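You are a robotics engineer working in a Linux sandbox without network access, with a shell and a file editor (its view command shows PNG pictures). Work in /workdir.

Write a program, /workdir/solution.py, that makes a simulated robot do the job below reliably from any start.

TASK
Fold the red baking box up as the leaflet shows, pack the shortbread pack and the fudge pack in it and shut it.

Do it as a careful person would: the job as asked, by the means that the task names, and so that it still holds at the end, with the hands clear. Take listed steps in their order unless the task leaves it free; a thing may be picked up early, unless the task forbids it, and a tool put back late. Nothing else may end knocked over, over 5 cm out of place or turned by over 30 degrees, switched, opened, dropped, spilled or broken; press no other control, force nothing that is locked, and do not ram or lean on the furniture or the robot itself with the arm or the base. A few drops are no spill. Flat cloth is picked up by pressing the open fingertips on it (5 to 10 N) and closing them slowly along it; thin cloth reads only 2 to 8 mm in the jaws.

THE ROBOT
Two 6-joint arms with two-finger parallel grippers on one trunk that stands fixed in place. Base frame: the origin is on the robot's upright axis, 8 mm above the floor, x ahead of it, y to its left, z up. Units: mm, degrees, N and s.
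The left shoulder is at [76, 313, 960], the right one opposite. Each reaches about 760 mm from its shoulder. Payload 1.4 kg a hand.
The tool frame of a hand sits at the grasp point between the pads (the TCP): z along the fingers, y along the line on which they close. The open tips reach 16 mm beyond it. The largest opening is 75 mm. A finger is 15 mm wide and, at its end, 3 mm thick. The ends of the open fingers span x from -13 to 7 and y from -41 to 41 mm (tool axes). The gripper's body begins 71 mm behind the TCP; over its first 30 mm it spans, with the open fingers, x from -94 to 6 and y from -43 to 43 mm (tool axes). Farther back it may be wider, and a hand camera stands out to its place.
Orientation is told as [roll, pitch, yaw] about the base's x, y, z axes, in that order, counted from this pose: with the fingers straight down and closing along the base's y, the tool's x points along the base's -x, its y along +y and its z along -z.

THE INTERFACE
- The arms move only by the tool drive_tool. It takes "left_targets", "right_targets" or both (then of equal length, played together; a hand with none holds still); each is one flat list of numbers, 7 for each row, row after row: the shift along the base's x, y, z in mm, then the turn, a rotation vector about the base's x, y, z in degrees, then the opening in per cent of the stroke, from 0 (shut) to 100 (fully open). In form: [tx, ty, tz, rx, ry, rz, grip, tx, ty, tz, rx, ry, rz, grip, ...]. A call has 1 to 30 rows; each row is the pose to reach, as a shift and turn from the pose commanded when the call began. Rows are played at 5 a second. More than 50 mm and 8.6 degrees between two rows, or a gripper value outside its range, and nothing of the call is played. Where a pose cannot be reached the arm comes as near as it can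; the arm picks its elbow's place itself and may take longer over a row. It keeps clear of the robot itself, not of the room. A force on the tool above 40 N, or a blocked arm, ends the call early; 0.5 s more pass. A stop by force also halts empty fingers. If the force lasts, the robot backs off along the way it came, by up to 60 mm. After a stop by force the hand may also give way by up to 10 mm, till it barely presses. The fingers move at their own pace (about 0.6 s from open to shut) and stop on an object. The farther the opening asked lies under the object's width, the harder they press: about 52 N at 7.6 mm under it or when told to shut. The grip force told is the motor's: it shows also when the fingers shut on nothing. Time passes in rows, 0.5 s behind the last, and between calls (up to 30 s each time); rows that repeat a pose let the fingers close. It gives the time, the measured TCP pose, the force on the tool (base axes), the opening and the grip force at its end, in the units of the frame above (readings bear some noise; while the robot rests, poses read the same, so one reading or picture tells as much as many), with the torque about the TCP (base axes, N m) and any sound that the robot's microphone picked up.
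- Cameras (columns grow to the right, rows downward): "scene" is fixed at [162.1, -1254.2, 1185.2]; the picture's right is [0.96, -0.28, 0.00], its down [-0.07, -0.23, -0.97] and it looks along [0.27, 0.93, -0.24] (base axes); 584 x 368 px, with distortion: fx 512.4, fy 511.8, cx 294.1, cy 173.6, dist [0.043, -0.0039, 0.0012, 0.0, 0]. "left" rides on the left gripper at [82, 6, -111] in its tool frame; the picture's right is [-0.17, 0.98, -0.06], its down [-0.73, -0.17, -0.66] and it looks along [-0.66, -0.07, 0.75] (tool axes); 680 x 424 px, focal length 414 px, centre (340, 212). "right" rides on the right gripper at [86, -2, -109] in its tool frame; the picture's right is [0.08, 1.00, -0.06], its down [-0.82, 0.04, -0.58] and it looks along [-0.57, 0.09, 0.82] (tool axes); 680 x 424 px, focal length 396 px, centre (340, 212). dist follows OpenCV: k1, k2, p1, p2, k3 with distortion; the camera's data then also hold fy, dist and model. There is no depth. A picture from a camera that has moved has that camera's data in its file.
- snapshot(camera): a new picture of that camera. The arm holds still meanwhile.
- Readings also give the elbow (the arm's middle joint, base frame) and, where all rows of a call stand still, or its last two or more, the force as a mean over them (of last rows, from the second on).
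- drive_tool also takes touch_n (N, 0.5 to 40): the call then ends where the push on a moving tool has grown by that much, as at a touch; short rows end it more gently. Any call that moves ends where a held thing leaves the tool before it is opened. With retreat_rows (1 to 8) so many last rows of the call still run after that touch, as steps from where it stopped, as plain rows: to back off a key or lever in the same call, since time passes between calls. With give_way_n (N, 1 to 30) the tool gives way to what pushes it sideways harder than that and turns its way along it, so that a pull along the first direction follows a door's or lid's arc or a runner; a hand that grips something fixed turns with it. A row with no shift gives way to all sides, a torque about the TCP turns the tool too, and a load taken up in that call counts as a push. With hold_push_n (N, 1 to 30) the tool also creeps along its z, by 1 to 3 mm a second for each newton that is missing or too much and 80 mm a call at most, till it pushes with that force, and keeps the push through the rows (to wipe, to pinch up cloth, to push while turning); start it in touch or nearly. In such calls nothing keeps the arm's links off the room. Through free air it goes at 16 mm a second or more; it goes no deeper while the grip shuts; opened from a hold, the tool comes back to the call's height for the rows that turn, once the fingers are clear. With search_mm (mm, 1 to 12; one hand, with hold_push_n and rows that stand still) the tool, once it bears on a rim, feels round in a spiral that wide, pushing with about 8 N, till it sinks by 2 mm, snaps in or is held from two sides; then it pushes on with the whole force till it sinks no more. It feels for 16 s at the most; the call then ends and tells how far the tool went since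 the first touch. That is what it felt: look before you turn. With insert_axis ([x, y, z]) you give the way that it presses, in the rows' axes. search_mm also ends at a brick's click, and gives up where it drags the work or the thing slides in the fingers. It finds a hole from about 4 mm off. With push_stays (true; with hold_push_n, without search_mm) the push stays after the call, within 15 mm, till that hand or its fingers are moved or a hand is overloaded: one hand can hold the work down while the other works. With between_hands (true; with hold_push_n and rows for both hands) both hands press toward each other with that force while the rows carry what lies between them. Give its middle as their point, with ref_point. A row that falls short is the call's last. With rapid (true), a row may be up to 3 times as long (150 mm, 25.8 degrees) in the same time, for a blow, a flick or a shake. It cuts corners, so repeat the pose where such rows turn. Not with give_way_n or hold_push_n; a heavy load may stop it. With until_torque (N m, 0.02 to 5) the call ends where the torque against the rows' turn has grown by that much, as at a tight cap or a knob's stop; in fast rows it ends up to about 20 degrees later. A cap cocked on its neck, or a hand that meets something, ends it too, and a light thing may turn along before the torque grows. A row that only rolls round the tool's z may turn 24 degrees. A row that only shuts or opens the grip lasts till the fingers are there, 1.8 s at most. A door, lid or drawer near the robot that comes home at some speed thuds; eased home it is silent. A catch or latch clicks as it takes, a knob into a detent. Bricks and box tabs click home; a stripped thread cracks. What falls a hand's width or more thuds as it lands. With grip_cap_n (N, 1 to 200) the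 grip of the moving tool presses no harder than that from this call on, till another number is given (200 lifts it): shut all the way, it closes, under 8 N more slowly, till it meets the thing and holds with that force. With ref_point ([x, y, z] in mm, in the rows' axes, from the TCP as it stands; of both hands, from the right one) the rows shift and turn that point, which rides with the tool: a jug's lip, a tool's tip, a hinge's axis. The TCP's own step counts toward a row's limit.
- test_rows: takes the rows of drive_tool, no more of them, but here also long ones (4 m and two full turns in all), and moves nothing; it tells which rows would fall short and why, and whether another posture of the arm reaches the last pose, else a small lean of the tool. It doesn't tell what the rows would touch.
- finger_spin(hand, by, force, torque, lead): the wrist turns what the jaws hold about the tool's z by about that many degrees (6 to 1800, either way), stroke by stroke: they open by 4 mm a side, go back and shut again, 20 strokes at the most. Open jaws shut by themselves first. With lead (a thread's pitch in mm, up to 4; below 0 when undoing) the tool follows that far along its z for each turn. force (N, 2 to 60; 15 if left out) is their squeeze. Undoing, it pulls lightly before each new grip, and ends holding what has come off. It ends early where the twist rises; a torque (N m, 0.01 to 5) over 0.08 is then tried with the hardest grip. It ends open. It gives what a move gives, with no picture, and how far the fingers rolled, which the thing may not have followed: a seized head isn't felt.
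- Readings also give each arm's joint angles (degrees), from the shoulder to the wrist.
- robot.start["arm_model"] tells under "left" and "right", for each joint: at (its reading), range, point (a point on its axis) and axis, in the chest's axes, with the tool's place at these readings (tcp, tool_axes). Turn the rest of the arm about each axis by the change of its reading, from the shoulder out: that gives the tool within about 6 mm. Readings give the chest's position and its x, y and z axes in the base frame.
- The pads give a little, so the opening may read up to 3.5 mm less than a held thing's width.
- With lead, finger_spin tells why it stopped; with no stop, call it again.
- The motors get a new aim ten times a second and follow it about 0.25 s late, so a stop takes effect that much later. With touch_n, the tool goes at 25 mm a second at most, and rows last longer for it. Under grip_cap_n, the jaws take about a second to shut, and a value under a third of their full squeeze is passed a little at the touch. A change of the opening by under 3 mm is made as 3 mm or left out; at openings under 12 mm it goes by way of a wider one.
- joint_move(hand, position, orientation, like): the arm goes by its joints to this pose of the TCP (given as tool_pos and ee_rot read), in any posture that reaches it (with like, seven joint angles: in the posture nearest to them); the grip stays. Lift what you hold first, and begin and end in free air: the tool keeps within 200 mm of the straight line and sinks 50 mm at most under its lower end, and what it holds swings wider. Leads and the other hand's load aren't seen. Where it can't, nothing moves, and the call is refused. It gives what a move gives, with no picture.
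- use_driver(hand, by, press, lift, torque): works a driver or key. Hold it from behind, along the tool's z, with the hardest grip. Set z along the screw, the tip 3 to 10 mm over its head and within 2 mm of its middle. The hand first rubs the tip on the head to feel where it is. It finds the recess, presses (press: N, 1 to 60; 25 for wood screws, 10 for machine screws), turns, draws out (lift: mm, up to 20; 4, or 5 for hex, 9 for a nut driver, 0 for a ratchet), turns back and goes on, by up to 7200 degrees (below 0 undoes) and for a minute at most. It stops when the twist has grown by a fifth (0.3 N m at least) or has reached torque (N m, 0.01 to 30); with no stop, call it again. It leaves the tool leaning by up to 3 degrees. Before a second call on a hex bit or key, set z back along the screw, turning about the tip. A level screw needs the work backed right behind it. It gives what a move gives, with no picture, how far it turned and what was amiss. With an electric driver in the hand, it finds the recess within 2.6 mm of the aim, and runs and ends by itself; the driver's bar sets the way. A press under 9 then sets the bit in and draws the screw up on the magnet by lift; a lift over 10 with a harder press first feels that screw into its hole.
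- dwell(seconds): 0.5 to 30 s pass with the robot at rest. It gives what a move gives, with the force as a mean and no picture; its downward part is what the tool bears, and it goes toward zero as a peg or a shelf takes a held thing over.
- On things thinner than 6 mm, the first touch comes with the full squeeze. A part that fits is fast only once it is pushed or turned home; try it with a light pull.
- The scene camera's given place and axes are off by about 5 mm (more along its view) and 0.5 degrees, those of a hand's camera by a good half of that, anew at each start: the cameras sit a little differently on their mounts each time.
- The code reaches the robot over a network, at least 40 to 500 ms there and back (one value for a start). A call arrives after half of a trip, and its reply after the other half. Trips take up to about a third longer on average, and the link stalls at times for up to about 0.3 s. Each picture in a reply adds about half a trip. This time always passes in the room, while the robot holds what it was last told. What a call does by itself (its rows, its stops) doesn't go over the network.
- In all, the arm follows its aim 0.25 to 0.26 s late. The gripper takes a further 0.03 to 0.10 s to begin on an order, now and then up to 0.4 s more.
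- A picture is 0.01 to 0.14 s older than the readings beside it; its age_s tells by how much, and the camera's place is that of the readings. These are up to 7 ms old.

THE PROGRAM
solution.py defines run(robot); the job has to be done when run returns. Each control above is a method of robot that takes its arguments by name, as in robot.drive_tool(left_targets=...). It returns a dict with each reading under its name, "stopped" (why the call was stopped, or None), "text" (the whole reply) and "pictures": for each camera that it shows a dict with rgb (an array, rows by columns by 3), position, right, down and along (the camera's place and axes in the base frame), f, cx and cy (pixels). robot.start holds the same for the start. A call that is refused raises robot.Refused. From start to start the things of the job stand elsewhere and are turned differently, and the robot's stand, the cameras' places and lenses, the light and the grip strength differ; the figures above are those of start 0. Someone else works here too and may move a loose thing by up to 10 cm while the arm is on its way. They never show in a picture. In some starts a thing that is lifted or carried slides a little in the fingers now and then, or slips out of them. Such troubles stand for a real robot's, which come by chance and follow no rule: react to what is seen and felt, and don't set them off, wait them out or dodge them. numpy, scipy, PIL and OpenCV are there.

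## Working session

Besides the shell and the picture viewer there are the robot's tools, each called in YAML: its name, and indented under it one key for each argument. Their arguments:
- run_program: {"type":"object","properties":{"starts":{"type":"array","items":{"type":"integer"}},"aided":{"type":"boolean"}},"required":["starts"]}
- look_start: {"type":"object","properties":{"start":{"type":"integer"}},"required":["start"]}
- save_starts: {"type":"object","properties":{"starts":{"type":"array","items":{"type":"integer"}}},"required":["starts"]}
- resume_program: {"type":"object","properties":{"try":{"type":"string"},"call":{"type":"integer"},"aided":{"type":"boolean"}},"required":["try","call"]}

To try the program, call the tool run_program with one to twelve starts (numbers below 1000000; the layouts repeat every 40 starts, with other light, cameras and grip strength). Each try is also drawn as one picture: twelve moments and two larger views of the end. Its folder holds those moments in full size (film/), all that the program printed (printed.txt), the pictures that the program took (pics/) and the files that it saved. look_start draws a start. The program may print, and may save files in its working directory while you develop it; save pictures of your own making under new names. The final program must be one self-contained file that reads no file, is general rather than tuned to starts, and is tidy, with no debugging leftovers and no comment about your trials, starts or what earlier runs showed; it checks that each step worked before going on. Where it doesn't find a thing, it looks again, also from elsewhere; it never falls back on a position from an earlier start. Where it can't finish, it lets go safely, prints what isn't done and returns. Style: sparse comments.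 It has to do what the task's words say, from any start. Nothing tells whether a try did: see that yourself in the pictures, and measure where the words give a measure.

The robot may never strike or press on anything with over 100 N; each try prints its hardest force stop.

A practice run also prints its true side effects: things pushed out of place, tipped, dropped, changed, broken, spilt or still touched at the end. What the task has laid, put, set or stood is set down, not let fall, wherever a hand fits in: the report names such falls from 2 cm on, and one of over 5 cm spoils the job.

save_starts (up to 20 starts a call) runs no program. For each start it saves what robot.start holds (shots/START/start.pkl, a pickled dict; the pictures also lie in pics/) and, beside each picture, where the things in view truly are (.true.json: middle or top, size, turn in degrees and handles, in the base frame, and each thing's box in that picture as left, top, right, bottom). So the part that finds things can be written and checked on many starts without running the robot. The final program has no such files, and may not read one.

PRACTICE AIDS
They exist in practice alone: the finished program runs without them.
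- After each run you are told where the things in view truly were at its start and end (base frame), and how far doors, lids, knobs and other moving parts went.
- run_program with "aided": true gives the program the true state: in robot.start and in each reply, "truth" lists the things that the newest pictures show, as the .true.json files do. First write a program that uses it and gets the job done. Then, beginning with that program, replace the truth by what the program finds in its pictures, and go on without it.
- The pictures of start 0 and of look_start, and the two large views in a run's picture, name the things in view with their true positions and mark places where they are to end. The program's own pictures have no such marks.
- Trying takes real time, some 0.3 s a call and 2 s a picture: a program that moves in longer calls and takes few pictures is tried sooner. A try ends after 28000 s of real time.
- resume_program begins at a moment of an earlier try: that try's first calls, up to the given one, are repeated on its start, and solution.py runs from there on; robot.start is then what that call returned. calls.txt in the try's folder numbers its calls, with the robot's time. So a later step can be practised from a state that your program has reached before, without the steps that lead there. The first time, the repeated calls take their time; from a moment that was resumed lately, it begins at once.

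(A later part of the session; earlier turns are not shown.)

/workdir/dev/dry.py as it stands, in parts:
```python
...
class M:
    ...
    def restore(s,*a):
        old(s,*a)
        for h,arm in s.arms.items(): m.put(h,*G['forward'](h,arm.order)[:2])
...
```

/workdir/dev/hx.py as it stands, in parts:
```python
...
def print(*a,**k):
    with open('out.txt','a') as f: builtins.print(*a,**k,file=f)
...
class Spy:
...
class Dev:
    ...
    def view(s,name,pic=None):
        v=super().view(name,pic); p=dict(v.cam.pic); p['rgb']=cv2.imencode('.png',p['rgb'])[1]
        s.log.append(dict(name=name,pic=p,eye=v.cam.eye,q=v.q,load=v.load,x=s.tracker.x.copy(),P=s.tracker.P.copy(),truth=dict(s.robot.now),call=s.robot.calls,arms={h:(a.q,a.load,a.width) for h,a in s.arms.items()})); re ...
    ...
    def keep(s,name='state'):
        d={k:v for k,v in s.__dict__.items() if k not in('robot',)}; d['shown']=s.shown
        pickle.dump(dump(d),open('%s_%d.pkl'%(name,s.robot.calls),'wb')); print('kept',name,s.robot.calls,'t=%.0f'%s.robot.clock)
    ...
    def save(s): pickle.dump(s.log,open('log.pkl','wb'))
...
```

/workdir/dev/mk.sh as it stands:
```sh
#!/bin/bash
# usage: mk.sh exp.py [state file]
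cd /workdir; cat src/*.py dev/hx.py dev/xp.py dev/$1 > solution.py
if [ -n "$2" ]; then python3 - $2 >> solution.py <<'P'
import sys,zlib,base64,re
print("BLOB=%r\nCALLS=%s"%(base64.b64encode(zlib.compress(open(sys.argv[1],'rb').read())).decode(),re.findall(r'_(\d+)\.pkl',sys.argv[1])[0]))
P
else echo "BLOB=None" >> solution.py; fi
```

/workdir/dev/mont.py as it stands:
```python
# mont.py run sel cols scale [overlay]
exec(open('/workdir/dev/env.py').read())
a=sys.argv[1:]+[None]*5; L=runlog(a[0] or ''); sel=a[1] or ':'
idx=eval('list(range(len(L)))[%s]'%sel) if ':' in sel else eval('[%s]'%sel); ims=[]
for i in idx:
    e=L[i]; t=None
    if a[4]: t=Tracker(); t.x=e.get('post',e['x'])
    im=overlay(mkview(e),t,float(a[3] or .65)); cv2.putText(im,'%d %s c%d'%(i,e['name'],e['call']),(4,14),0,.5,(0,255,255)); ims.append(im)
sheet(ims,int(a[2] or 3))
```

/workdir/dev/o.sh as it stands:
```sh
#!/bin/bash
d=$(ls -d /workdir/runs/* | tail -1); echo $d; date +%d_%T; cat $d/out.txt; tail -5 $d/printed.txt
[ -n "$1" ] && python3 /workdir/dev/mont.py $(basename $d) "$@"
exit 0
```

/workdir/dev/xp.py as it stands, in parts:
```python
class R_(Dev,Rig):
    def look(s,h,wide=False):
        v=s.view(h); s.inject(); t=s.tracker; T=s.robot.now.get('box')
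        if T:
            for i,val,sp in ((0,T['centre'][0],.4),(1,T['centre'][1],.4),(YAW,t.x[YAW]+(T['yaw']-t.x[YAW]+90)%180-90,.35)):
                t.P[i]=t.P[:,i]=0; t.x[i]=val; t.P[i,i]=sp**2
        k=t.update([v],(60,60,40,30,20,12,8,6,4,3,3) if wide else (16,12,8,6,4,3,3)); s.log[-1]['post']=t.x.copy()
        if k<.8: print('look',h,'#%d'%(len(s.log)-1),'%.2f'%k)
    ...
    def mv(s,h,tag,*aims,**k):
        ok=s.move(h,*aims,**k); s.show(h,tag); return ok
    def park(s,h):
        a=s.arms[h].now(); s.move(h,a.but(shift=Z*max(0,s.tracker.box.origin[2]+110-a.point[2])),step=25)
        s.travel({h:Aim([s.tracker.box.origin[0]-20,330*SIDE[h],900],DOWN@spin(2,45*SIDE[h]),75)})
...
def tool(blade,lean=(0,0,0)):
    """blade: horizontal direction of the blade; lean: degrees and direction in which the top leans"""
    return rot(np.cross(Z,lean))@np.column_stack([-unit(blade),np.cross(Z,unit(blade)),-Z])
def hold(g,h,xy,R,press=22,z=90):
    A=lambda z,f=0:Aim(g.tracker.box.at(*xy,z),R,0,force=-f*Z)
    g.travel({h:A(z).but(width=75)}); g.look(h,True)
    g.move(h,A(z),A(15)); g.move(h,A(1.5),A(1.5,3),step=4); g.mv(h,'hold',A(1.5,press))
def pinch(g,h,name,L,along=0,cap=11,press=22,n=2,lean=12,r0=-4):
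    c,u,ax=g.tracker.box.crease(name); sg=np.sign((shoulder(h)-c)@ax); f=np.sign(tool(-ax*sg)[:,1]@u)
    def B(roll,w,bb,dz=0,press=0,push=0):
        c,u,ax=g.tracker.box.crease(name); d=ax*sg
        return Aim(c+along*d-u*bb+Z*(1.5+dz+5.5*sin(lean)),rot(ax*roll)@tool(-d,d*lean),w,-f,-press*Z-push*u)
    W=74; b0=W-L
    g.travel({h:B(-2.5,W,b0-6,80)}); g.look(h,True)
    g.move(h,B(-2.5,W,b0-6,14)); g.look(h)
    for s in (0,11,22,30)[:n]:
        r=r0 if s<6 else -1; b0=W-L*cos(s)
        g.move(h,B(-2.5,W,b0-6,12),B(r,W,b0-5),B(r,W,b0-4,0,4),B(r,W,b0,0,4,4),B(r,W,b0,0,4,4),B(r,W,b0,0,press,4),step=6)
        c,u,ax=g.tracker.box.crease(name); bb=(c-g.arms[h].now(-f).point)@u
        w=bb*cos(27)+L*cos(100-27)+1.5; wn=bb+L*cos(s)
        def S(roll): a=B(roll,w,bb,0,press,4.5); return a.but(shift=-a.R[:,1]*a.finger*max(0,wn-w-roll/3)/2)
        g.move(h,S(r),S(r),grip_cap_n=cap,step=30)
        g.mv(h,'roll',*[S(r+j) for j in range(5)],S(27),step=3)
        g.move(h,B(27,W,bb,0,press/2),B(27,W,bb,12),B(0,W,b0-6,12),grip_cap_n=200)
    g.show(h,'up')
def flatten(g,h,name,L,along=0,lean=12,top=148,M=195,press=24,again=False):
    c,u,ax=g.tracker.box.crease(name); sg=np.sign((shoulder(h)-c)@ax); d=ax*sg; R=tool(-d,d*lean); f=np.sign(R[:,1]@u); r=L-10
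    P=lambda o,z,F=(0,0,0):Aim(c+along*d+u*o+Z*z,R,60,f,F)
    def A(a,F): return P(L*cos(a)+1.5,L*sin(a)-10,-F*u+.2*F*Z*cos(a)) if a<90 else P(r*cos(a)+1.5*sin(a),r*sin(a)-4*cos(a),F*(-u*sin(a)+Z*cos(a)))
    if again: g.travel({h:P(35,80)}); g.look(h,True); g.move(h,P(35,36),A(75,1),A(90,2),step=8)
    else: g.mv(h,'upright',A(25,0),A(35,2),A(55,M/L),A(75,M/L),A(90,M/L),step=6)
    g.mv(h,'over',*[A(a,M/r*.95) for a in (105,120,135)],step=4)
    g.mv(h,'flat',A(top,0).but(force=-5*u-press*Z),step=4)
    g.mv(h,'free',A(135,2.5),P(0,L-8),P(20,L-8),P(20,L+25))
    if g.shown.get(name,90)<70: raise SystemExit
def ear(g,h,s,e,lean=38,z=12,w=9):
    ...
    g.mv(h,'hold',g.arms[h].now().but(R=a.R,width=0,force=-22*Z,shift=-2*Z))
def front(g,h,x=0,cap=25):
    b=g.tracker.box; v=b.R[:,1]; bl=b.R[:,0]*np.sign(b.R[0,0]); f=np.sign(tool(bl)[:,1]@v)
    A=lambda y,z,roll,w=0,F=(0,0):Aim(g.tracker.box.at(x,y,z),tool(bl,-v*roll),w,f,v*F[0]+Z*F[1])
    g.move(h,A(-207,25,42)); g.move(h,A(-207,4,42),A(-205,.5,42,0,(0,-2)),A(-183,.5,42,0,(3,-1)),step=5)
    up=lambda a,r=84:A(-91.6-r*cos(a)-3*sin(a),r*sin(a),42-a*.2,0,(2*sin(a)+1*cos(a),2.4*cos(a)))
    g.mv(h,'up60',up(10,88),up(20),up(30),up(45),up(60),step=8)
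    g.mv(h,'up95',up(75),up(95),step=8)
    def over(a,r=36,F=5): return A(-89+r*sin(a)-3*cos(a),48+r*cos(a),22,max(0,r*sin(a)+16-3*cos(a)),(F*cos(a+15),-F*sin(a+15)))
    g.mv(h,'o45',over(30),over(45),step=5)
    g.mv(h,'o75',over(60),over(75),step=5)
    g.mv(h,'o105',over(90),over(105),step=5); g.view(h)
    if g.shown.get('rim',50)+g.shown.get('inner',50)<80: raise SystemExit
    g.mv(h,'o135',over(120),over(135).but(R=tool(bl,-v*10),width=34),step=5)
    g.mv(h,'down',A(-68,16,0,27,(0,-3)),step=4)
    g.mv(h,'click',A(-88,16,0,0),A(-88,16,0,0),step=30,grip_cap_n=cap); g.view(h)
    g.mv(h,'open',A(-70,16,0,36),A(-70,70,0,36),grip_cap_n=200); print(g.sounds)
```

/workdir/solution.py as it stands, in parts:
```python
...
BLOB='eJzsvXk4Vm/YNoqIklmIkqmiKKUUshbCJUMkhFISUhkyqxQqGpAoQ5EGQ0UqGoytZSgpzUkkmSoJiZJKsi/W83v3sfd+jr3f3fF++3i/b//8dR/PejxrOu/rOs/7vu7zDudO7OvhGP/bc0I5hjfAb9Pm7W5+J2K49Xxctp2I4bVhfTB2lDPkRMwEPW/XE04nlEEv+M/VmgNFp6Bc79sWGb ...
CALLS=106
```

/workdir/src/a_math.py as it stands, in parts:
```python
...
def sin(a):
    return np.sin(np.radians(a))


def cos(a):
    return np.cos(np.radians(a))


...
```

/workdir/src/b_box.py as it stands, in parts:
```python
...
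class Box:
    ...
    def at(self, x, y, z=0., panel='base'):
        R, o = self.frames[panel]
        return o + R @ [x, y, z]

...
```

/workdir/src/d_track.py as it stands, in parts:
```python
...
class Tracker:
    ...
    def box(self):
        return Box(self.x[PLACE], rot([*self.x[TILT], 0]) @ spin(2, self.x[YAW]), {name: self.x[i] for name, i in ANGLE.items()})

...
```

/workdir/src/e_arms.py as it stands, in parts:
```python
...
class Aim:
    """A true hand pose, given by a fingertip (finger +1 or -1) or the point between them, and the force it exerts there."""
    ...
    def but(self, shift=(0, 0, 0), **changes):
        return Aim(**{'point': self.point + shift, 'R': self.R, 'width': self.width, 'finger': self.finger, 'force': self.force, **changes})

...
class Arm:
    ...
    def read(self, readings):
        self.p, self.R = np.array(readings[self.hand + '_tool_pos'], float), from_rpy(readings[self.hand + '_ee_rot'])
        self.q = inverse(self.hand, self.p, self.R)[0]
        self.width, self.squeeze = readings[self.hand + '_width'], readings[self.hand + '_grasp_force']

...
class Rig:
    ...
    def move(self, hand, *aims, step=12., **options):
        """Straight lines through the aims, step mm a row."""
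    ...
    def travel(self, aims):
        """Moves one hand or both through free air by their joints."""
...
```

```bash
cd /workdir/dev && python3 - <<'P'
s=open('xp.py').read(); s=s[:s.index('def front(')]+'''def front(g,h,x=0,cap=25):
    b=g.tracker.box; v=b.R[:,1]; bl=b.R[:,0]*np.sign(b.R[0,0]); f=np.sign(tool(bl)[:,1]@v)
    A=lambda y,z,roll,w=0,F=(0,0):Aim(g.tracker.box.at(x,y,z),tool(bl,-v*roll),w,f,v*F[0]+Z*F[1])
    g.move(h,A(-207,25,42)); g.move(h,A(-207,4,42),A(-205,.5,42,0,(0,-2)),A(-183,.5,42,0,(3,-1)),step=5)
    g.mv(h,'crease',A(-176,15,20,0,(4,0)),A(-163,28,5,0,(4,0)),A(-143,34,0,0,(3.7,0)),step=5)
    up=lambda a,r=68:A(-91.6-r*cos(a)-3*sin(a),r*sin(a),42-a*.2,0,(2.6*sin(a)+1.5*cos(a),3*cos(a)))
    g.mv(h,'back',A(-166,18,40,0,(.5,0)),step=6)
    g.mv(h,'up40',up(25),up(40),step=6)
    g.mv(h,'up70',up(55),up(70),step=8)
    g.mv(h,'up105',up(85),up(105),step=8)
    def over(a,r=31,F=5.5): return A(-90+r*sin(a)-3*cos(a),54+r*cos(a),22,max(0,r*sin(a)+18-3*cos(a)),(F*cos(a),-F*sin(a)))
    g.mv(h,'o75',over(60,F=4),over(75),step=5)
    g.mv(h,'o105',over(90),over(105),step=5)
    g.mv(h,'o135',over(120),over(135),step=5); g.view(h)
    g.mv(h,'down',A(-66,22,10,31,(-2,-6)),step=4)
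    g.mv(h,'pre',A(-72,18,0,19,(0,-4)),A(-72,18,0,19,(0,-4)),step=30,grip_cap_n=15)
    g.mv(h,'low',A(-68,8,0,25,(0,-4)),step=4); g.keep()
    for cap in (20,30,40,200):
        g.mv(h,'click%d'%cap,A(-85,8,0,0),A(-85,8,0,0),A(-85,8,0,0),step=30,grip_cap_n=cap)
        if g.arms[h].width<12: break
    g.view(h)
    g.mv(h,'open',A(-70,16,0,36),A(-70,70,0,36),grip_cap_n=200); print(g.sounds)
'''
open('xp.py','w').write(s)
P
cat > x1.py <<'P'
def run(robot):
    g=R_(Spy(robot)); g.restore(BLOB,CALLS); h='right'
    try:
        front(g,h); g.keep(); g.view(h)
    except SystemExit: pass
    finally: g.save()
P
./mk.sh x1.py runs/050_start51/state_93.pkl && python3 dry.py 11
```

```text
calls 18 rows 87
```

resume_program:
  try: "050_start51"
  call: 93
  aided: true

```text
start 51: the program ran to its end; ended at 240 s after 18 calls; force stops 0; side effects: baking box is still touched; picture: runs/052_start51/film.png
truly, at the start (base frame, mm): red baking box middle [349.0, -44.0, 743.0], turned 1.0 degrees; shortbread pack middle [352.0, -476.0, 751.0], turned 47.0 degrees; red baking box inside top [349.0, -42.0, 744.0], turned 1.0 degrees; fudge pack middle [570.0, 185.0, 751.0], turned 167.0 degrees; red baking box inner wall middle [352.0, -214.0, 743.0], turned to 0.0 degrees (shut 90.0, open 0.0); red baking box wall top middle [351.0, -187.0, 743.0], turned to -0.0 degrees (shut 90.0, open 0.0); red baking box front wall middle [351.0, -160.0, 743.0], turned to -0.0 degrees (shut 90.0, open 0.0); red baking box left front ear middle [241.0, -163.0, 743.0], turned to -0.0 degrees (shut 90.0, open 0.0); red baking box lid flap middle [343.0, 288.0, 743.0], turned to 0.0 degrees (shut 90.0, open 0.0); red baking box right front ear middle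 [462.0, -160.0, 743.0], turned to -0.0 degrees (shut 90.0, open 0.0); red baking box left side middle [238.0, -46.0, 743.0], turned to 0.0 degrees (shut 90.0, open 0.0); red baking box right side middle [460.0, -42.0, 743.0], turned to 0.0 degrees (shut 90.0, open 0.0); red baking box left lid wing middle [244.0, 184.0, 743.0], turned to 0.0 degrees (shut 90.0, open 0.0); red baking box lid middle [345.0, 182.0, 743.0], turned to 0.0 degrees (shut 90.0, open 0.0); leaflet middle [650.0, -171.0, 874.0], turned -89.0 degrees; red baking box right lid wing middle [446.0, 187.0, 743.0], turned to 0.0 degrees (shut 90.0, open 0.0)
truly, at the end (base frame, mm): red baking box middle [384.0, -33.0, 743.0], turned 0.0 degrees; shortbread pack middle [352.0, -476.0, 751.0], turned 47.0 degrees; red baking box inside top [384.0, -32.0, 744.0], turned 0.0 degrees; fudge pack middle [576.0, 185.0, 751.0], turned 167.0 degrees; red baking box back wall middle [383.0, 82.0, 743.0], turned to 0.0 degrees (shut 90.0, open 0.0); red baking box left back ear middle [285.0, 80.0, 766.0], turned to -19.0 degrees (shut 90.0, open 0.0); red baking box left front ear middle [324.0, -121.0, 770.0], turned to 92.4 degrees (shut 90.0, open 0.0); red baking box right front ear middle [445.0, -121.0, 770.0], turned to 89.3 degrees (shut 90.0, open 0.0); red baking box front wall middle [385.0, -149.0, 743.0], turned to -0.0 degrees (shut 90.0, open 0.0); red baking box wall top middle [385.0, -177.0, 743.0], turned to 0.0 degrees (shut 90.0, open 0.0); red baking box inner wall middle [385.0, -197.0, 759.0], turned to 41.8 degrees (shut 90.0, open 0.0); red baking box left side middle [295.0, -34.0, 767.0], turned to 83.0 degrees (shut 90.0, open 0.0); red baking box right back ear middle [479.0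, 82.0, 766.0], turned to -15.0 degrees (shut 90.0, open 0.0); red baking box right side middle [473.0, -33.0, 767.0], turned to 83.6 degrees (shut 90.0, open 0.0); red baking box lid middle [382.0, 193.0, 743.0], turned to -0.0 degrees (shut 90.0, open 0.0); red baking box left lid wing middle [282.0, 195.0, 743.0], turned to 0.0 degrees (shut 90.0, open 0.0)
truly, parts that move: red baking box inner wall turns from 90 (shut) to 0 (open) degrees: 0 at the start, 0 to 75.9 on the way, 41.8 at the end; red baking box wall top turns from 90 (shut) to 0 (open) degrees: -0 at the start, -0.6 to 15 on the way, 0 at the end; red baking box front wall turns from 90 (shut) to 0 (open) degrees: -0 at the start, -0.1 to 13.1 on the way, -0 at the end; red baking box left front ear turns from 90 (shut) to 0 (open) degrees: -0 at the start, -25.1 to 172 on the way, 92.4 at the end; red baking box lid flap turns from 90 (shut) to 0 (open) degrees: 0 at the start, 0 to 0 on the way, 0 at the end; red baking box right front ear turns from 90 (shut) to 0 (open) degrees: -0 at the start, -21.7 to 165.9 on the way, 89.3 at the end; red baking box left side turns from 90 (shut) to 0 (open) degrees: 0 at the start, 0 to 146.7 on the way, 83 at the end; red baking box right side turns from 90 (shut) to 0 (open) degrees: 0 at the start, 0 to 145.4 on the way, 83.6 at the end
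```

```bash
cd /workdir/dev && ./o.sh : 3 .6
```

```text
/workdir/runs/052_start51
04_14:42:01
96 crease r at (-2 -156 45) e (-2 -13 11) r (-3 0 1) F (-0.2 6.4 -5.4) |9 w0/40  inner=68.9 rim=10.2
97 back r at (-1 -167 18) e (-1 -1 -0) r (-0 0 0) F (0.4 0.8 -0.3) |1 w0/40  inner=46.0 rim=2.0 front=1.7
98 up40 r at (-1 -139 50) e (-1 6 7) r (2 1 -0) F (0.1 2.1 0.5) |4 w0/40  inner=75.9 rim=8.1 front=13.1
99 up70 r at (-0 -103 72) e (-0 15 8) r (4 -0 0) F (-0.2 0.0 -0.2) |4 w0/40  inner=41.8 front=0.1 rim=-0.2
100 up105 r at (0 -68 67) e (0 9 1) r (2 -0 1) F (0.1 0.1 -0.5) |3 w0/40 
101 o75 r at (-5 -62 46) e (-5 -1 -16) r (-2 1 0) F (0.5 -1.5 1.8) |1 w45/0 
102 o105 r at (-6 -73 26) e (-6 -13 -20) r (-5 1 -0) F (0.5 -1.3 1.3) |3 w48/0 
103 o135 r at (-7 -89 15) e (-7 -23 -18) r (-6 1 -0) F (-0.1 -0.8 -0.1) |4 w42/0 
105 down r at (-6 -86 5) e (-6 -20 -17) r (-5 1 -0) F (-0.0 0.0 0.1) |4 w32/0  RFE=97.7
106 pre r at (-3 -75 10) e (-3 -3 -8) r (-1 0 0) F (0.3 0.1 -0.4) |5 w20/0  RFE=104.5 RS=83.7
107 low r at (-2 -72 3) e (-2 -4 -5) r (-1 0 -0) F (0.2 0.1 -1.6) |5 w23/0  RFE=91.7
kept state 107 t=235
108 click20 r at (-5 -87 6) e (-5 -2 -2) r (-0 1 0) F (0.5 0.0 1.2) |2 w0/10  RFE=89.3
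110 open r at (0 -71 68) e (0 -1 -2) r (-0 0 0) F (-0.0 0.0 -0.1) |4 w36/0 
[]
kept state 110 t=240
```

```bash
cd /workdir/dev && python3 - <<'P'
s=open('xp.py').read(); s=s[:s.index('def front(')]+'''def front(g,h,x=0,cap=25):
    b=g.tracker.box; v=b.R[:,1]; bl=b.R[:,0]*np.sign(b.R[0,0]); f=np.sign(tool(bl)[:,1]@v)
    A=lambda y,z,roll,w=0,F=(0,0):Aim(g.tracker.box.at(x,y,z),tool(bl,-v*roll),w,f,v*F[0]+Z*F[1])
    g.move(h,A(-207,30,42)); g.move(h,A(-207,4,42),A(-205,.5,42,0,(0,-2)),A(-176,.5,42,0,(2,-1)),step=5)
    up=lambda a,r=78:A(-91.6-r*cos(a)-3*sin(a),r*sin(a),42-a*.2,0,(2*sin(a)+.5*cos(a),2.6*cos(a)))
    g.mv(h,'up30',up(10,80),up(20),up(30),step=8)
    g.mv(h,'up60',up(45),up(60),step=8)
    g.mv(h,'up95',up(75),up(99,82),step=8)
    def over(a,r=36,F=4.5): return A(-90+r*sin(a)-3*cos(a),54-max(0,a-60)/12+r*cos(a),22,max(0,r*sin(a)+16-3*cos(a)),(F*cos(a+15),-F*sin(a+15)))
    g.mv(h,'o45',over(30),over(45),step=5)
    g.mv(h,'o75',over(60),over(75),step=5)
    g.mv(h,'o105',over(90),over(105),step=5)
    if g.shown.get('rim',50)+g.shown.get('inner',50)<80: raise SystemExit
    g.mv(h,'o135',over(120),over(135).but(R=tool(bl,-v*10),width=34),step=5); g.view(h)
    g.mv(h,'down',A(-66,20,0,29,(-1,-5)),step=4)
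    g.mv(h,'pre',A(-72,18,0,19,(0,-4)),A(-72,18,0,19,(0,-4)),step=30,grip_cap_n=15)
    g.mv(h,'low',A(-66,8,0,28,(0,-4)),step=4); g.keep()
    for cap in (20,30,40,200):
        g.mv(h,'click%d'%cap,A(-85,8,0,0),A(-85,8,0,0),A(-85,8,0,0),step=30,grip_cap_n=cap)
        if g.arms[h].width<12: break
    g.view(h)
    g.mv(h,'open',A(-70,16,0,36),A(-70,70,0,36),grip_cap_n=200); print(g.sounds)
'''
s=s.replace("n=2,lean=12,r0=-4):","n=2,lean=12,r0=-4,n0=0):").replace("(0,11,22,30)[:n]","(0,8,22,30)[n0:n]")
open('xp.py','w').write(s)
P
cat > x1.py <<'P'
def run(robot):
    g=R_(Spy(robot)); g.restore(BLOB,CALLS); h='right'
    try:
        pinch(g,h,'inner',44.3,0,n=2,n0=1); g.keep()
        front(g,h); g.keep(); g.view(h)
    except SystemExit: pass
    finally: g.save()
P
./mk.sh x1.py runs/050_start51/state_93.pkl && python3 dry.py 11
```

```text
calls 14 rows 97
```

resume_program:
  try: "050_start51"
  call: 93
  aided: true

```text
start 51: the program ran to its end; ended at 255 s after 26 calls; force stops 0; side effects: baking box is still touched; picture: runs/053_start51/film.png
truly, at the start (base frame, mm): red baking box middle [349.0, -44.0, 743.0], turned 1.0 degrees; shortbread pack middle [352.0, -476.0, 751.0], turned 47.0 degrees; red baking box inside top [349.0, -42.0, 744.0], turned 1.0 degrees; fudge pack middle [570.0, 185.0, 751.0], turned 167.0 degrees; red baking box inner wall middle [352.0, -214.0, 743.0], turned to 0.0 degrees (shut 90.0, open 0.0); red baking box wall top middle [351.0, -187.0, 743.0], turned to -0.0 degrees (shut 90.0, open 0.0); red baking box front wall middle [351.0, -160.0, 743.0], turned to -0.0 degrees (shut 90.0, open 0.0); red baking box left front ear middle [241.0, -163.0, 743.0], turned to -0.0 degrees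 (shut 90.0, open 0.0); red baking box lid flap middle [343.0, 288.0, 743.0], turned to 0.0 degrees (shut 90.0, open 0.0); red baking box right front ear middle [462.0, -160.0, 743.0], turned to -0.0 degrees (shut 90.0, open 0.0); red baking box left side middle [238.0, -46.0, 743.0], turned to 0.0 degrees (shut 90.0, open 0.0); red baking box right side middle [460.0, -42.0, 743.0], turned to 0.0 degrees (shut 90.0, open 0.0); red baking box left lid wing middle [244.0, 184.0, 743.0], turned to 0.0 degrees (shut 90.0, open 0.0); red baking box lid middle [345.0, 182.0, 743.0], turned to 0.0 degrees (shut 90.0, open 0.0); leaflet middle [650.0, -171.0, 874.0], turned -89.0 degrees; red baking box right lid wing middle [446.0, 187.0, 743.0], turned to 0.0 degrees (shut 90.0, open 0.0)
truly, at the end (base frame, mm): red baking box middle [384.0, -34.0, 743.0], turned 0.0 degrees; shortbread pack middle [352.0, -476.0, 751.0], turned 47.0 degrees; red baking box inside top [384.0, -32.0, 744.0], turned 0.0 degrees; fudge pack middle [576.0, 185.0, 751.0], turned 167.0 degrees; red baking box inner wall middle [385.0, -135.0, 798.0], turned to 73.0 degrees (shut 90.0, open 0.0); red baking box back wall middle [383.0, 82.0, 743.0], turned to 0.1 degrees (shut 90.0, open 0.0); red baking box wall top middle [385.0, -155.0, 784.0], turned to 27.4 degrees (shut 90.0, open 0.0); red baking box front wall middle [385.0, -140.0, 762.0], turned to 51.9 degrees (shut 90.0, open 0.0); red baking box left front ear middle [325.0, -123.0, 770.0], turned to 87.9 degrees (shut 90.0, open 0.0); red baking box left back ear middle [285.0, 79.0, 766.0], turned to -18.9 degrees (shut 90.0, open 0.0); red baking box right front ear middle [445.0, -122.0, 770.0], turned to 87.9 degrees (shut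 90.0, open 0.0); red baking box left side middle [295.0, -34.0, 767.0], turned to 83.0 degrees (shut 90.0, open 0.0); red baking box right back ear middle [479.0, 81.0, 766.0], turned to -15.0 degrees (shut 90.0, open 0.0); red baking box right side middle [473.0, -33.0, 767.0], turned to 84.2 degrees (shut 90.0, open 0.0); red baking box lid middle [383.0, 193.0, 743.0], turned to -0.1 degrees (shut 90.0, open 0.0); red baking box left lid wing middle [282.0, 195.0, 743.0], turned to 0.0 degrees (shut 90.0, open 0.0)
truly, parts that move: red baking box inner wall turns from 90 (shut) to 0 (open) degrees: 0 at the start, 0 to 125.9 on the way, 73 at the end; red baking box wall top turns from 90 (shut) to 0 (open) degrees: -0 at the start, -0 to 56.6 on the way, 27.4 at the end; red baking box front wall turns from 90 (shut) to 0 (open) degrees: -0 at the start, -0.1 to 90.8 on the way, 51.9 at the end; red baking box left front ear turns from 90 (shut) to 0 (open) degrees: -0 at the start, -0 to 93.7 on the way, 87.9 at the end; red baking box lid flap turns from 90 (shut) to 0 (open) degrees: 0 at the start, 0 to 0 on the way, 0 at the end; red baking box right front ear turns from 90 (shut) to 0 (open) degrees: -0 at the start, -0 to 95.2 on the way, 87.9 at the end; red baking box left side turns from 90 (shut) to 0 (open) degrees: 0 at the start, 0 to 87.5 on the way, 83 at the end; red baking box right side turns from 90 (shut) to 0 (open) degrees: 0 at the start, 0 to 87.5 on the way, 84.2 at the end
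```

```bash
cd /workdir/dev && ./o.sh -3: 3 .6
```

```text
/workdir/runs/053_start51
04_14:44:11
100 roll r at (-2 -117 6) e (-2 9 -2) r (0 1 0) F (0.2 5.3 -23.6) |25 w65/8  inner=40.0 rim=11.7 RFE=95.2 RS=85.2
101 up r at (-1 -123 15) e (-1 -0 0) r (-0 0 0) F (0.1 0.0 -0.1) |3 w74/0  inner=15.8 rim=0.5 RFE=91.6 RS=84.2
kept state 101 t=223
104 up30 r at (-1 -161 42) e (-1 -1 3) r (1 -0 -0) F (-0.4 2.5 -0.1) |7 w0/40  inner=34.3 rim=10.6 front=14.7
105 up60 r at (1 -131 71) e (1 2 3) r (1 -0 -0) F (-0.5 1.8 0.1) |4 w0/40  inner=32.6 front=44.3
106 up95 r at (-1 -79 81) e (-1 3 -0) r (1 0 -0) F (-0.1 1.1 -0.5) |5 w0/40  inner=26.0 rim=6.7 front=86.7
107 o45 r at (-0 -64 78) e (-0 3 -1) r (0 0 0) F (0.1 1.1 -2.4) |5 w40/0  inner=36.2 rim=11.8 front=90.8 LFE=93.0 RFE=93.9
108 o75 r at (-0 -55 61) e (-0 1 -2) r (0 0 -0) F (-0.2 -0.4 -4.4) |5 w50/2  rim=15.8 inner=65.2 LFE=93.7 RFE=94.7
109 o105 r at (1 -61 37) e (1 -6 -4) r (-1 -0 -0) F (-0.4 -1.4 -3.4) |6 w50/2  inner=108.5 LFE=91.0 RFE=91.6
110 o135 r at (1 -62 33) e (1 1 11) r (1 0 -0) F (-0.3 -2.7 -7.7) |7 w34/2  rim=17.4 inner=114.5 front=89.5 LFE=89.5 RFE=89.7 LS=83.7
112 down r at (0 -61 28) e (0 5 8) r (2 -0 -0) F (-0.2 -1.6 -8.4) |9 w29/8  inner=117.9 rim=21.5 LS=84.7 RS=84.8
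113 pre r at (1 -64 26) e (1 8 8) r (1 -0 0) F (-0.0 -0.2 -7.1) |11 w27/12  inner=120.6 rim=23.0 LS=85.4 RS=85.4
114 low r at (2 -63 6) e (2 3 -2) r (0 -1 -0) F (-0.1 -0.5 -1.2) |4 w28/2  inner=124.7 front=90.2 rim=26.4 LS=86.6 RS=86.6
kept state 114 t=249
115 click20 r at (2 -69 5) e (2 16 -3) r (0 -1 -0) F (0.1 -0.6 2.9) |4 w22/16  inner=125.9 rim=33.4
116 click30 r at (1 -83 5) e (1 2 -3) r (-1 -0 0) F (-0.2 0.3 1.7) |5 w9/26  front=90.7 inner=123.9 rim=54.5 LFE=90.0 LS=87.4 RS=87.4
118 open r at (-1 -70 68) e (-1 0 -2) r (0 0 0) F (0.0 -0.4 0.6) |3 w36/0  inner=73.1 rim=27.4 front=51.9 LFE=87.9 RFE=87.9 LS=83.0 RS=84.2
[]
kept state 118 t=255
```

```bash
cd /workdir/dev && python3 - <<'P'
s=open('xp.py').read()
s=s.replace("A(-90+r*sin(a)-3*cos(a),54-max(0,a-60)/12+r*cos(a),22","A(-89+r*sin(a)-3*cos(a),48+r*cos(a),22").replace("def over(a,r=36,F=4.5)","def over(a,r=34,F=5)")
open('xp.py','w').write(s)
P
cat > x1.py <<'P'
def run(robot):
    g=R_(Spy(robot)); g.restore(BLOB,CALLS); h='right'
    try:
        front(g,h); g.keep(); g.view(h)
    except SystemExit: pass
    finally: g.save()
P
./mk.sh x1.py runs/050_start51/state_93.pkl
```

```text
(no output)
```

resume_program:
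  try: "050_start51"
  call: 93
  aided: true

```text
start 51: the program ran to its end; ended at 239 s after 18 calls; force stops 0; side effects: baking box is still touched; picture: runs/054_start51/film.png
truly, at the start (base frame, mm): red baking box middle [349.0, -44.0, 743.0], turned 1.0 degrees; shortbread pack middle [352.0, -476.0, 751.0], turned 47.0 degrees; red baking box inside top [349.0, -42.0, 744.0], turned 1.0 degrees; fudge pack middle [570.0, 185.0, 751.0], turned 167.0 degrees; red baking box inner wall middle [352.0, -214.0, 743.0], turned to 0.0 degrees (shut 90.0, open 0.0); red baking box wall top middle [351.0, -187.0, 743.0], turned to -0.0 degrees (shut 90.0, open 0.0); red baking box front wall middle [351.0, -160.0, 743.0], turned to -0.0 degrees (shut 90.0, open 0.0); red baking box left front ear middle [241.0, -163.0, 743.0], turned to -0.0 degrees (shut 90.0, open 0.0); red baking box lid flap middle [343.0, 288.0, 743.0], turned to 0.0 degrees (shut 90.0, open 0.0); red baking box right front ear middle [462.0, -160.0, 743.0], turned to -0.0 degrees (shut 90.0, open 0.0); red baking box left side middle [238.0, -46.0, 743.0], turned to 0.0 degrees (shut 90.0, open 0.0); red baking box right side middle [460.0, -42.0, 743.0], turned to 0.0 degrees (shut 90.0, open 0.0); red baking box left lid wing middle [244.0, 184.0, 743.0], turned to 0.0 degrees (shut 90.0, open 0.0); red baking box lid middle [345.0, 182.0, 743.0], turned to 0.0 degrees (shut 90.0, open 0.0); leaflet middle [650.0, -171.0, 874.0], turned -89.0 degrees; red baking box right lid wing middle [446.0, 187.0, 743.0], turned to 0.0 degrees (shut 90.0, open 0.0)
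truly, at the end (base frame, mm): red baking box middle [384.0, -33.0, 743.0], turned 0.0 degrees; shortbread pack middle [352.0, -476.0, 751.0], turned 47.0 degrees; red baking box inside top [384.0, -32.0, 744.0], turned 0.0 degrees; fudge pack middle [576.0, 185.0, 751.0], turned 167.0 degrees; red baking box wall top middle [385.0, -122.0, 792.0], turned to 77.2 degrees (shut 90.0, open 0.0); red baking box back wall middle [383.0, 82.0, 743.0], turned to 0.1 degrees (shut 90.0, open 0.0); red baking box inner wall middle [385.0, -118.0, 769.0], turned to 101.7 degrees (shut 90.0, open 0.0); red baking box front wall middle [385.0, -125.0, 767.0], turned to 89.6 degrees (shut 90.0, open 0.0); red baking box left back ear middle [288.0, 80.0, 767.0], turned to -19.0 degrees (shut 90.0, open 0.0); red baking box left front ear middle [327.0, -122.0, 768.0], turned to 89.6 degrees (shut 90.0, open 0.0); red baking box right front ear middle [443.0, -121.0, 768.0], turned to 89.6 degrees (shut 90.0, open 0.0); red baking box left side middle [297.0, -34.0, 767.0], turned to 88.6 degrees (shut 90.0, open 0.0); red baking box right back ear middle [477.0, 82.0, 767.0], turned to -15.0 degrees (shut 90.0, open 0.0); red baking box right side middle [471.0, -33.0, 767.0], turned to 88.6 degrees (shut 90.0, open 0.0); red baking box lid middle [383.0, 193.0, 743.0], turned to -0.1 degrees (shut 90.0, open 0.0); red baking box left lid wing middle [282.0, 195.0, 743.0], turned to 0.0 degrees (shut 90.0, open 0.0)
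truly, parts that move: red baking box inner wall turns from 90 (shut) to 0 (open) degrees: 0 at the start, 0 to 107.6 on the way, 101.7 at the end; red baking box wall top turns from 90 (shut) to 0 (open) degrees: -0 at the start, -0.1 to 97.2 on the way, 77.2 at the end; red baking box front wall turns from 90 (shut) to 0 (open) degrees: -0 at the start, -0 to 91 on the way, 89.6 at the end; red baking box left front ear turns from 90 (shut) to 0 (open) degrees: -0 at the start, -0 to 96.2 on the way, 89.6 at the end; red baking box lid flap turns from 90 (shut) to 0 (open) degrees: 0 at the start, 0 to 0 on the way, 0 at the end; red baking box right front ear turns from 90 (shut) to 0 (open) degrees: -0 at the start, -0 to 96.7 on the way, 89.6 at the end; red baking box left side turns from 90 (shut) to 0 (open) degrees: 0 at the start, 0 to 90 on the way, 88.6 at the end; red baking box right side turns from 90 (shut) to 0 (open) degrees: 0 at the start, 0 to 90 on the way, 88.6 at the end
```

```bash
cd /workdir/dev && ./o.sh -3: 3 .6
```

```text
/workdir/runs/054_start51
04_14:45:55
96 up30 r at (-0 -173 42) e (-0 -12 3) r (-2 -0 -1) F (-0.0 6.0 -1.6) |9 w0/40  inner=24.8 rim=14.6 front=10.4
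97 up60 r at (1 -132 72) e (1 1 5) r (1 -0 0) F (0.1 2.5 -0.4) |4 w0/40  inner=21.7 rim=16.8 front=44.8
98 up95 r at (-2 -78 81) e (-2 4 0) r (1 0 -0) F (0.2 1.0 0.1) |3 w0/40  inner=18.1 rim=13.7 front=86.8
99 o45 r at (-1 -59 73) e (-1 8 1) r (1 -0 0) F (0.1 0.3 -2.8) |7 w38/1  inner=29.3 rim=26.3 front=91.0 LFE=95.3 RFE=96.7
100 o75 r at (-1 -53 55) e (-1 4 -2) r (0 0 -0) F (0.0 -1.4 -3.6) |6 w49/2  rim=56.5 inner=29.8 front=89.9 LFE=96.2 RFE=95.0
101 o105 r at (1 -58 37) e (1 -3 -2) r (-0 -0 -0) F (-0.5 -2.4 -4.1) |5 w48/1  rim=83.5 front=87.4 inner=36.0 LFE=90.3 RFE=90.3 LS=88.3 RS=88.3
102 o135 r at (0 -66 27) e (0 -3 3) r (-0 0 -0) F (-0.2 -3.2 -5.2) |6 w35/2  rim=96.7 front=88.3 inner=46.0 LS=90.0 RS=90.0
104 down r at (0 -62 17) e (0 4 -3) r (1 -0 -0) F (-0.0 -1.9 -3.9) |6 w29/2  inner=51.5 rim=97.2 LFE=89.5 RFE=89.5
105 pre r at (1 -70 16) e (1 2 -2) r (0 -0 0) F (-0.1 -0.1 -3.7) |2 w22/12  inner=62.4 rim=96.6
106 low r at (2 -63 2) e (2 3 -6) r (0 -1 -0) F (-0.1 -0.9 -0.7) |5 w27/13  inner=61.2
kept state 106 t=232
107 click20 r at (1 -71 3) e (1 14 -5) r (1 -0 -0) F (-0.3 -1.2 2.6) |4 w22/16  inner=77.6 rim=86.2
108 click30 r at (2 -83 4) e (2 2 -4) r (-0 -0 0) F (-0.4 0.0 1.5) |6 w9/29  front=89.9 inner=107.6 rim=72.6 LS=88.4 RS=88.4
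110 open r at (-1 -71 68) e (-1 -1 -2) r (0 0 0) F (-0.0 -0.1 0.2) |1 w36/0  rim=76.9 inner=102.1
[]
kept state 110 t=238
```

```bash
cd /workdir/dev && cat >> xp.py <<'P'
def seat(g,h):
    b=g.tracker.box; v=b.R[:,1]; A=lambda z,F=0:Aim(g.tracker.box.at(0,-87,z),tool(v),0,force=-F*Z)
    g.travel({h:A(90).but(width=75)}); g.look(h); g.move(h,A(80),A(58)); g.move(h,A(50),A(50,3),step=4)
    for F in (12,20,28): g.mv(h,'seat%d'%F,A(50,F))
    g.mv(h,'off',A(50),A(80))
def raise_back(g,h,x=0):
    b=g.tracker.box; v=-b.R[:,1]; bl=b.R[:,0]*np.sign(b.R[0,0]); f=np.sign(tool(bl)[:,1]@v)
    A=lambda y,z,roll,w=0,F=(0,0):Aim(g.tracker.box.at(x,y,z),tool(bl,-v*roll),w,f,v*F[0]+Z*F[1])
    g.move(h,A(368,30,42)); g.move(h,A(368,4,42),A(366,.5,42,0,(0,-2)),A(335,.5,42,0,(2,-1)),step=5)
    up=lambda a,r=232:A(91.6+r*cos(a)+3*sin(a),r*sin(a),42,0,(.8*sin(a),.9*cos(a)))
    g.mv(h,'up30',up(5,238),up(15),up(30))
    g.mv(h,'up90',up(45),up(60),up(75),up(90),step=16)
    g.mv(h,'up103',up(103)); g.view('scene')
    g.mv(h,'rest',up(85),up(70),up(55),up(42),up(42,290),step=20)
    dn=lambda a,r=200,F=.8:A(91.6+r*cos(a),r*sin(a)+1.5,0,0,(-F*sin(a),-F*cos(a)))
    g.mv(h,'lay',dn(58,285,0),dn(58,F=0),dn(45),dn(30),dn(15),dn(0),dn(0,F=10),step=16)
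P
cat > x1.py <<'P'
def run(robot):
    g=R_(Spy(robot)); g.restore(BLOB,CALLS); F='right'; K='left'
    try:
        g.park(K); seat(g,F)
        hold(g,F,(-10,-20),tool(X,-20*Y),24)
        for s in (1,-1): ear(g,K,s,1)
        g.keep()
        pinch(g,K,'flap',39.7,0,n=1); raise_back(g,K); g.keep()
    except SystemExit: pass
    finally: g.save()
P
./mk.sh x1.py runs/054_start51/state_110.pkl; python3 dry.py 11
```

```text
 limit 46 left [15. 27. 66. 88. 90. 13.] 0.5
  46 move ('raise_back', 830) left {'joint': 0}
calls 46 rows 391
```

```bash
cd /workdir/dev && sed -i 's/r\*sin(a)+1.5,0,0,(-F/r*sin(a)+1.5,a*.3,0,(-F/' xp.py && ./mk.sh x1.py runs/054_start51/state_110.pkl; python3 dry.py 11
```

```text
  46 move ('raise_back', 830) left {'joint': 5}
calls 46 rows 390
```

resume_program:
  try: "054_start51"
  call: 110
  aided: true

```text
start 51: the program ran to its end; ended at 361 s after 52 calls; force stops 0; side effects: baking box is still touched; baking box lid is still touched; picture: runs/055_start51/film.png
truly, at the start (base frame, mm): red baking box middle [349.0, -44.0, 743.0], turned 1.0 degrees; shortbread pack middle [352.0, -476.0, 751.0], turned 47.0 degrees; red baking box inside top [349.0, -42.0, 744.0], turned 1.0 degrees; fudge pack middle [570.0, 185.0, 751.0], turned 167.0 degrees; red baking box inner wall middle [352.0, -214.0, 743.0], turned to 0.0 degrees (shut 90.0, open 0.0); red baking box wall top middle [351.0, -187.0, 743.0], turned to -0.0 degrees (shut 90.0, open 0.0); red baking box front wall middle [351.0, -160.0, 743.0], turned to -0.0 degrees (shut 90.0, open 0.0); red baking box left front ear middle [241.0, -163.0, 743.0], turned to -0.0 degrees (shut 90.0, open 0.0); red baking box lid flap middle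 [343.0, 288.0, 743.0], turned to 0.0 degrees (shut 90.0, open 0.0); red baking box right front ear middle [462.0, -160.0, 743.0], turned to -0.0 degrees (shut 90.0, open 0.0); red baking box left side middle [238.0, -46.0, 743.0], turned to 0.0 degrees (shut 90.0, open 0.0); red baking box right side middle [460.0, -42.0, 743.0], turned to 0.0 degrees (shut 90.0, open 0.0); red baking box left lid wing middle [244.0, 184.0, 743.0], turned to 0.0 degrees (shut 90.0, open 0.0); red baking box lid middle [345.0, 182.0, 743.0], turned to 0.0 degrees (shut 90.0, open 0.0); leaflet middle [650.0, -171.0, 874.0], turned -89.0 degrees; red baking box right lid wing middle [446.0, 187.0, 743.0], turned to 0.0 degrees (shut 90.0, open 0.0)
truly, at the end (base frame, mm): red baking box middle [382.0, -27.0, 743.0], turned 0.0 degrees; shortbread pack middle [352.0, -476.0, 751.0], turned 47.0 degrees; red baking box inside top [382.0, -26.0, 744.0], turned 0.0 degrees; fudge pack middle [576.0, 185.0, 751.0], turned 167.0 degrees; red baking box lid flap middle [380.0, 304.0, 750.0], turned to 20.7 degrees (shut 90.0, open 0.0); red baking box inner wall middle [382.0, -112.0, 767.0], turned to 90.3 degrees (shut 90.0, open 0.0); red baking box front wall middle [383.0, -119.0, 767.0], turned to 89.4 degrees (shut 90.0, open 0.0); red baking box lid middle [381.0, 199.0, 743.0], turned to -0.0 degrees (shut 90.0, open 0.0); red baking box wall top middle [382.0, -116.0, 791.0], turned to 88.9 degrees (shut 90.0, open 0.0); red baking box left side middle [296.0, -28.0, 767.0], turned to 90.2 degrees (shut 90.0, open 0.0); red baking box right side middle [468.0, -27.0, 767.0], turned to 90.6 degrees (shut 90.0, open 0.0); red baking box left lid wing middle [280.0, 202.0, 743.0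], turned to 0.1 degrees (shut 90.0, open 0.0); red baking box right lid wing middle [481.0, 203.0, 743.0], turned to 0.1 degrees (shut 90.0, open 0.0); red baking box left back ear middle [322.0, 59.0, 767.0], turned to 92.4 degrees (shut 90.0, open 0.0); red baking box right back ear middle [441.0, 60.0, 767.0], turned to 92.7 degrees (shut 90.0, open 0.0); red baking box back wall middle [381.0, 88.0, 743.0], turned to 0.0 degrees (shut 90.0, open 0.0)
truly, parts that move: red baking box inner wall turns from 90 (shut) to 0 (open) degrees: 0 at the start, 0 to 107.6 on the way, 90.3 at the end; red baking box wall top turns from 90 (shut) to 0 (open) degrees: -0 at the start, -0.1 to 97.2 on the way, 88.9 at the end; red baking box front wall turns from 90 (shut) to 0 (open) degrees: -0 at the start, -0 to 91 on the way, 89.4 at the end; red baking box left front ear turns from 90 (shut) to 0 (open) degrees: -0 at the start, -0 to 96.2 on the way, 89.6 at the end; red baking box lid flap turns from 90 (shut) to 0 (open) degrees: 0 at the start, 0 to 46.2 on the way, 20.7 at the end; red baking box right front ear turns from 90 (shut) to 0 (open) degrees: -0 at the start, -0 to 96.7 on the way, 89.6 at the end; red baking box left side turns from 90 (shut) to 0 (open) degrees: 0 at the start, 0 to 90.2 on the way, 90.2 at the end; red baking box right side turns from 90 (shut) to 0 (open) degrees: 0 at the start, 0 to 90.7 on the way, 90.6 at the end
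```

```bash
cd /workdir/dev && ./o.sh -4: 2 .75
```

```text
/workdir/runs/055_start51
04_14:50:58
look right #0 0.74
  ! 117 {'heard': 'click, click'}
118 seat12 r at (-0 -87 52) e (-0 -0 2) r (0 0 0) F (0.1 -0.0 -12.4) |15 w0/40  rim=81.2 inner=97.8
119 seat20 r at (-0 -86 52) e (-0 1 2) r (0 0 0) F (0.0 -0.1 -21.0) |22 w0/40  rim=88.7 inner=90.5 LFE=90.1 RFE=90.1 LS=89.2 RS=89.2
120 seat28 r at (-3 -90 50) e (-3 -3 -0) r (-0 1 -0) F (-0.2 0.3 -27.6) |30 w0/40 
121 off r at (0 -88 79) e (0 -1 -1) r (0 0 -0) F (0.0 0.2 1.0) |2 w0/40  front=89.4 LFE=89.6 RFE=89.6
127 hold r at (-10 -19 4) e (-0 1 3) r (0 0 0) F (0.1 -0.1 -24.8) |27 w0/38 
131 in1 l at (68 128 9) e (-4 3 -3) r (1 1 -0) F (-1.1 -0.2 0.4) |8 w0/40  RBE=31.9
132 in2 l at (44 100 8) e (-4 1 -4) r (1 1 0) F (0.1 -0.7 1.1) |7 w0/40  RBE=87.5
133 in3 l at (58 61 18) e (0 0 0) r (-0 -0 -0) F (0.4 -1.2 -0.9) |4 w56/0  RBE=142.0
134 squeeze l at (89 60 17) e (0 4 -1) r (1 -0 0) F (-0.1 -0.5 0.6) |2 w9/0  RBE=171.2 RS=90.7
135 open l at (88 58 15) e (-1 2 -3) r (0 0 0) F (-0.5 0.3 1.0) |4 w75/0  RBE=92.8
136 free l at (100 51 77) e (0 1 -3) r (0 -0 -0) F (-0.5 0.3 1.0) |2 w75/0 
140 in1 l at (-71 126 11) e (1 1 -1) r (1 -0 0) F (-0.0 1.2 3.7) |4 w0/40  LBE=28.0
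141 in2 l at (-47 99 12) e (1 -0 -0) r (0 -0 0) F (-0.7 -0.1 2.1) |4 w0/40  LBE=85.1
142 in3 l at (-60 59 19) e (-2 -2 1) r (-0 -0 -0) F (-0.6 -0.2 0.9) |2 w55/0  LBE=145.0
143 squeeze l at (-87 57 17) e (1 1 -1) r (0 -0 0) F (-0.3 -0.1 -0.3) |4 w9/0  LBE=170.5 LS=90.2
144 open l at (-89 57 17) e (-1 1 -1) r (0 0 -0) F (0.2 -0.3 0.1) |5 w75/0  LBE=92.5
145 free l at (-101 51 81) e (-1 1 1) r (-0 -0 -0) F (-0.0 0.2 0.1) |2 w75/0 
kept state 145 t=315
153 roll l at (1 294 7) e (1 2 0) r (2 0 -0) F (-0.3 -6.6 -22.9) |27 w56/9  flap=46.2
154 up l at (-2 285 13) e (-2 1 -1) r (0 0 -0) F (-0.0 0.0 1.4) |3 w74/0  flap=19.2
157 up30 l at (1 299 115) e (1 5 -1) r (1 0 0) F (0.3 -1.9 0.1) |3 w0/36  flap=29.2 lid=14.7 back=15.1
158 up90 l at (-1 93 233) e (-1 -1 1) r (-1 -0 -0) F (-0.1 -0.4 -0.3) |7 w0/36  flap=22.7 back=76.9
159 up103 l at (-1 42 228) e (-1 -1 2) r (-1 -0 -0) F (-0.1 -0.9 -1.2) |4 w0/37  lid=13.7 back=90.4
161 rest l at (-0 306 197) e (-0 -3 2) r (-1 0 0) F (-0.1 -0.2 -0.2) |4 w0/36  flap=20.7 back=32.5 lid=1.7
162 lay l at (-3 291 4) e (-3 -0 2) r (-0 0 0) F (0.2 0.0 -11.0) |13 w0/36  lid=-0.0 back=0.0
kept state 162 t=361
```

```bash
cd /workdir/dev && cat > x1.py <<'P'
def run(robot):
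    g=R_(Spy(robot)); g.restore(BLOB,CALLS); F='right'; K='left'
    try:
        a=g.arms[F].aim; g.move(F,a.but(force=0*Z),a.but(force=0*Z,shift=80*Z))
        A=lambda z,f=0:Aim(g.tracker.box.at(0,91.6,z),tool(X,-10*X),70,force=-f*Z)
        g.travel({F:A(80).but(width=75)}); g.look(F)
        g.move(F,A(80),A(15)); g.move(F,A(2.5),A(2.5,3),step=4); g.mv(F,'hold',A(2.5,24))
        a=g.arms[K].aim; g.mv(K,'off',a.but(force=0*Z),a.but(force=0*Z,shift=80*Z)); g.keep()
        for n in ('right wing','left wing','flap'):
            if n!='flap': pinch(g,K,n,39.7,5,n=1)
            else: g.move(K,Aim(g.tracker.box.at(0,330,70),tool(X,-12*X),60))
            flatten(g,K,n,39.7,5,top=178,M=170,press=20)
        g.keep(); g.view('scene')
    except SystemExit: pass
    finally: g.save()
P
python3 - <<'P'
s=open('xp.py').read()
s=s.replace("g.mv(h,'flat',A(top,0).but(force=-5*u-press*Z),step=4)","g.mv(h,'flat',*([A(top,0).but(force=-5*u-press*Z)] if top<150 else [A(155,M/r),A(top,M/r),A(top,press)]),step=4)")
s=s.replace("g.mv(h,'free',A(135,2.5)","g.mv(h,'free',*[A(160,3)]*(top>150),A(135,2.5)")
open('xp.py','w').write(s)
P
./mk.sh x1.py runs/055_start51/state_162.pkl; python3 dry.py 11
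```

```text
calls 33 rows 296
```

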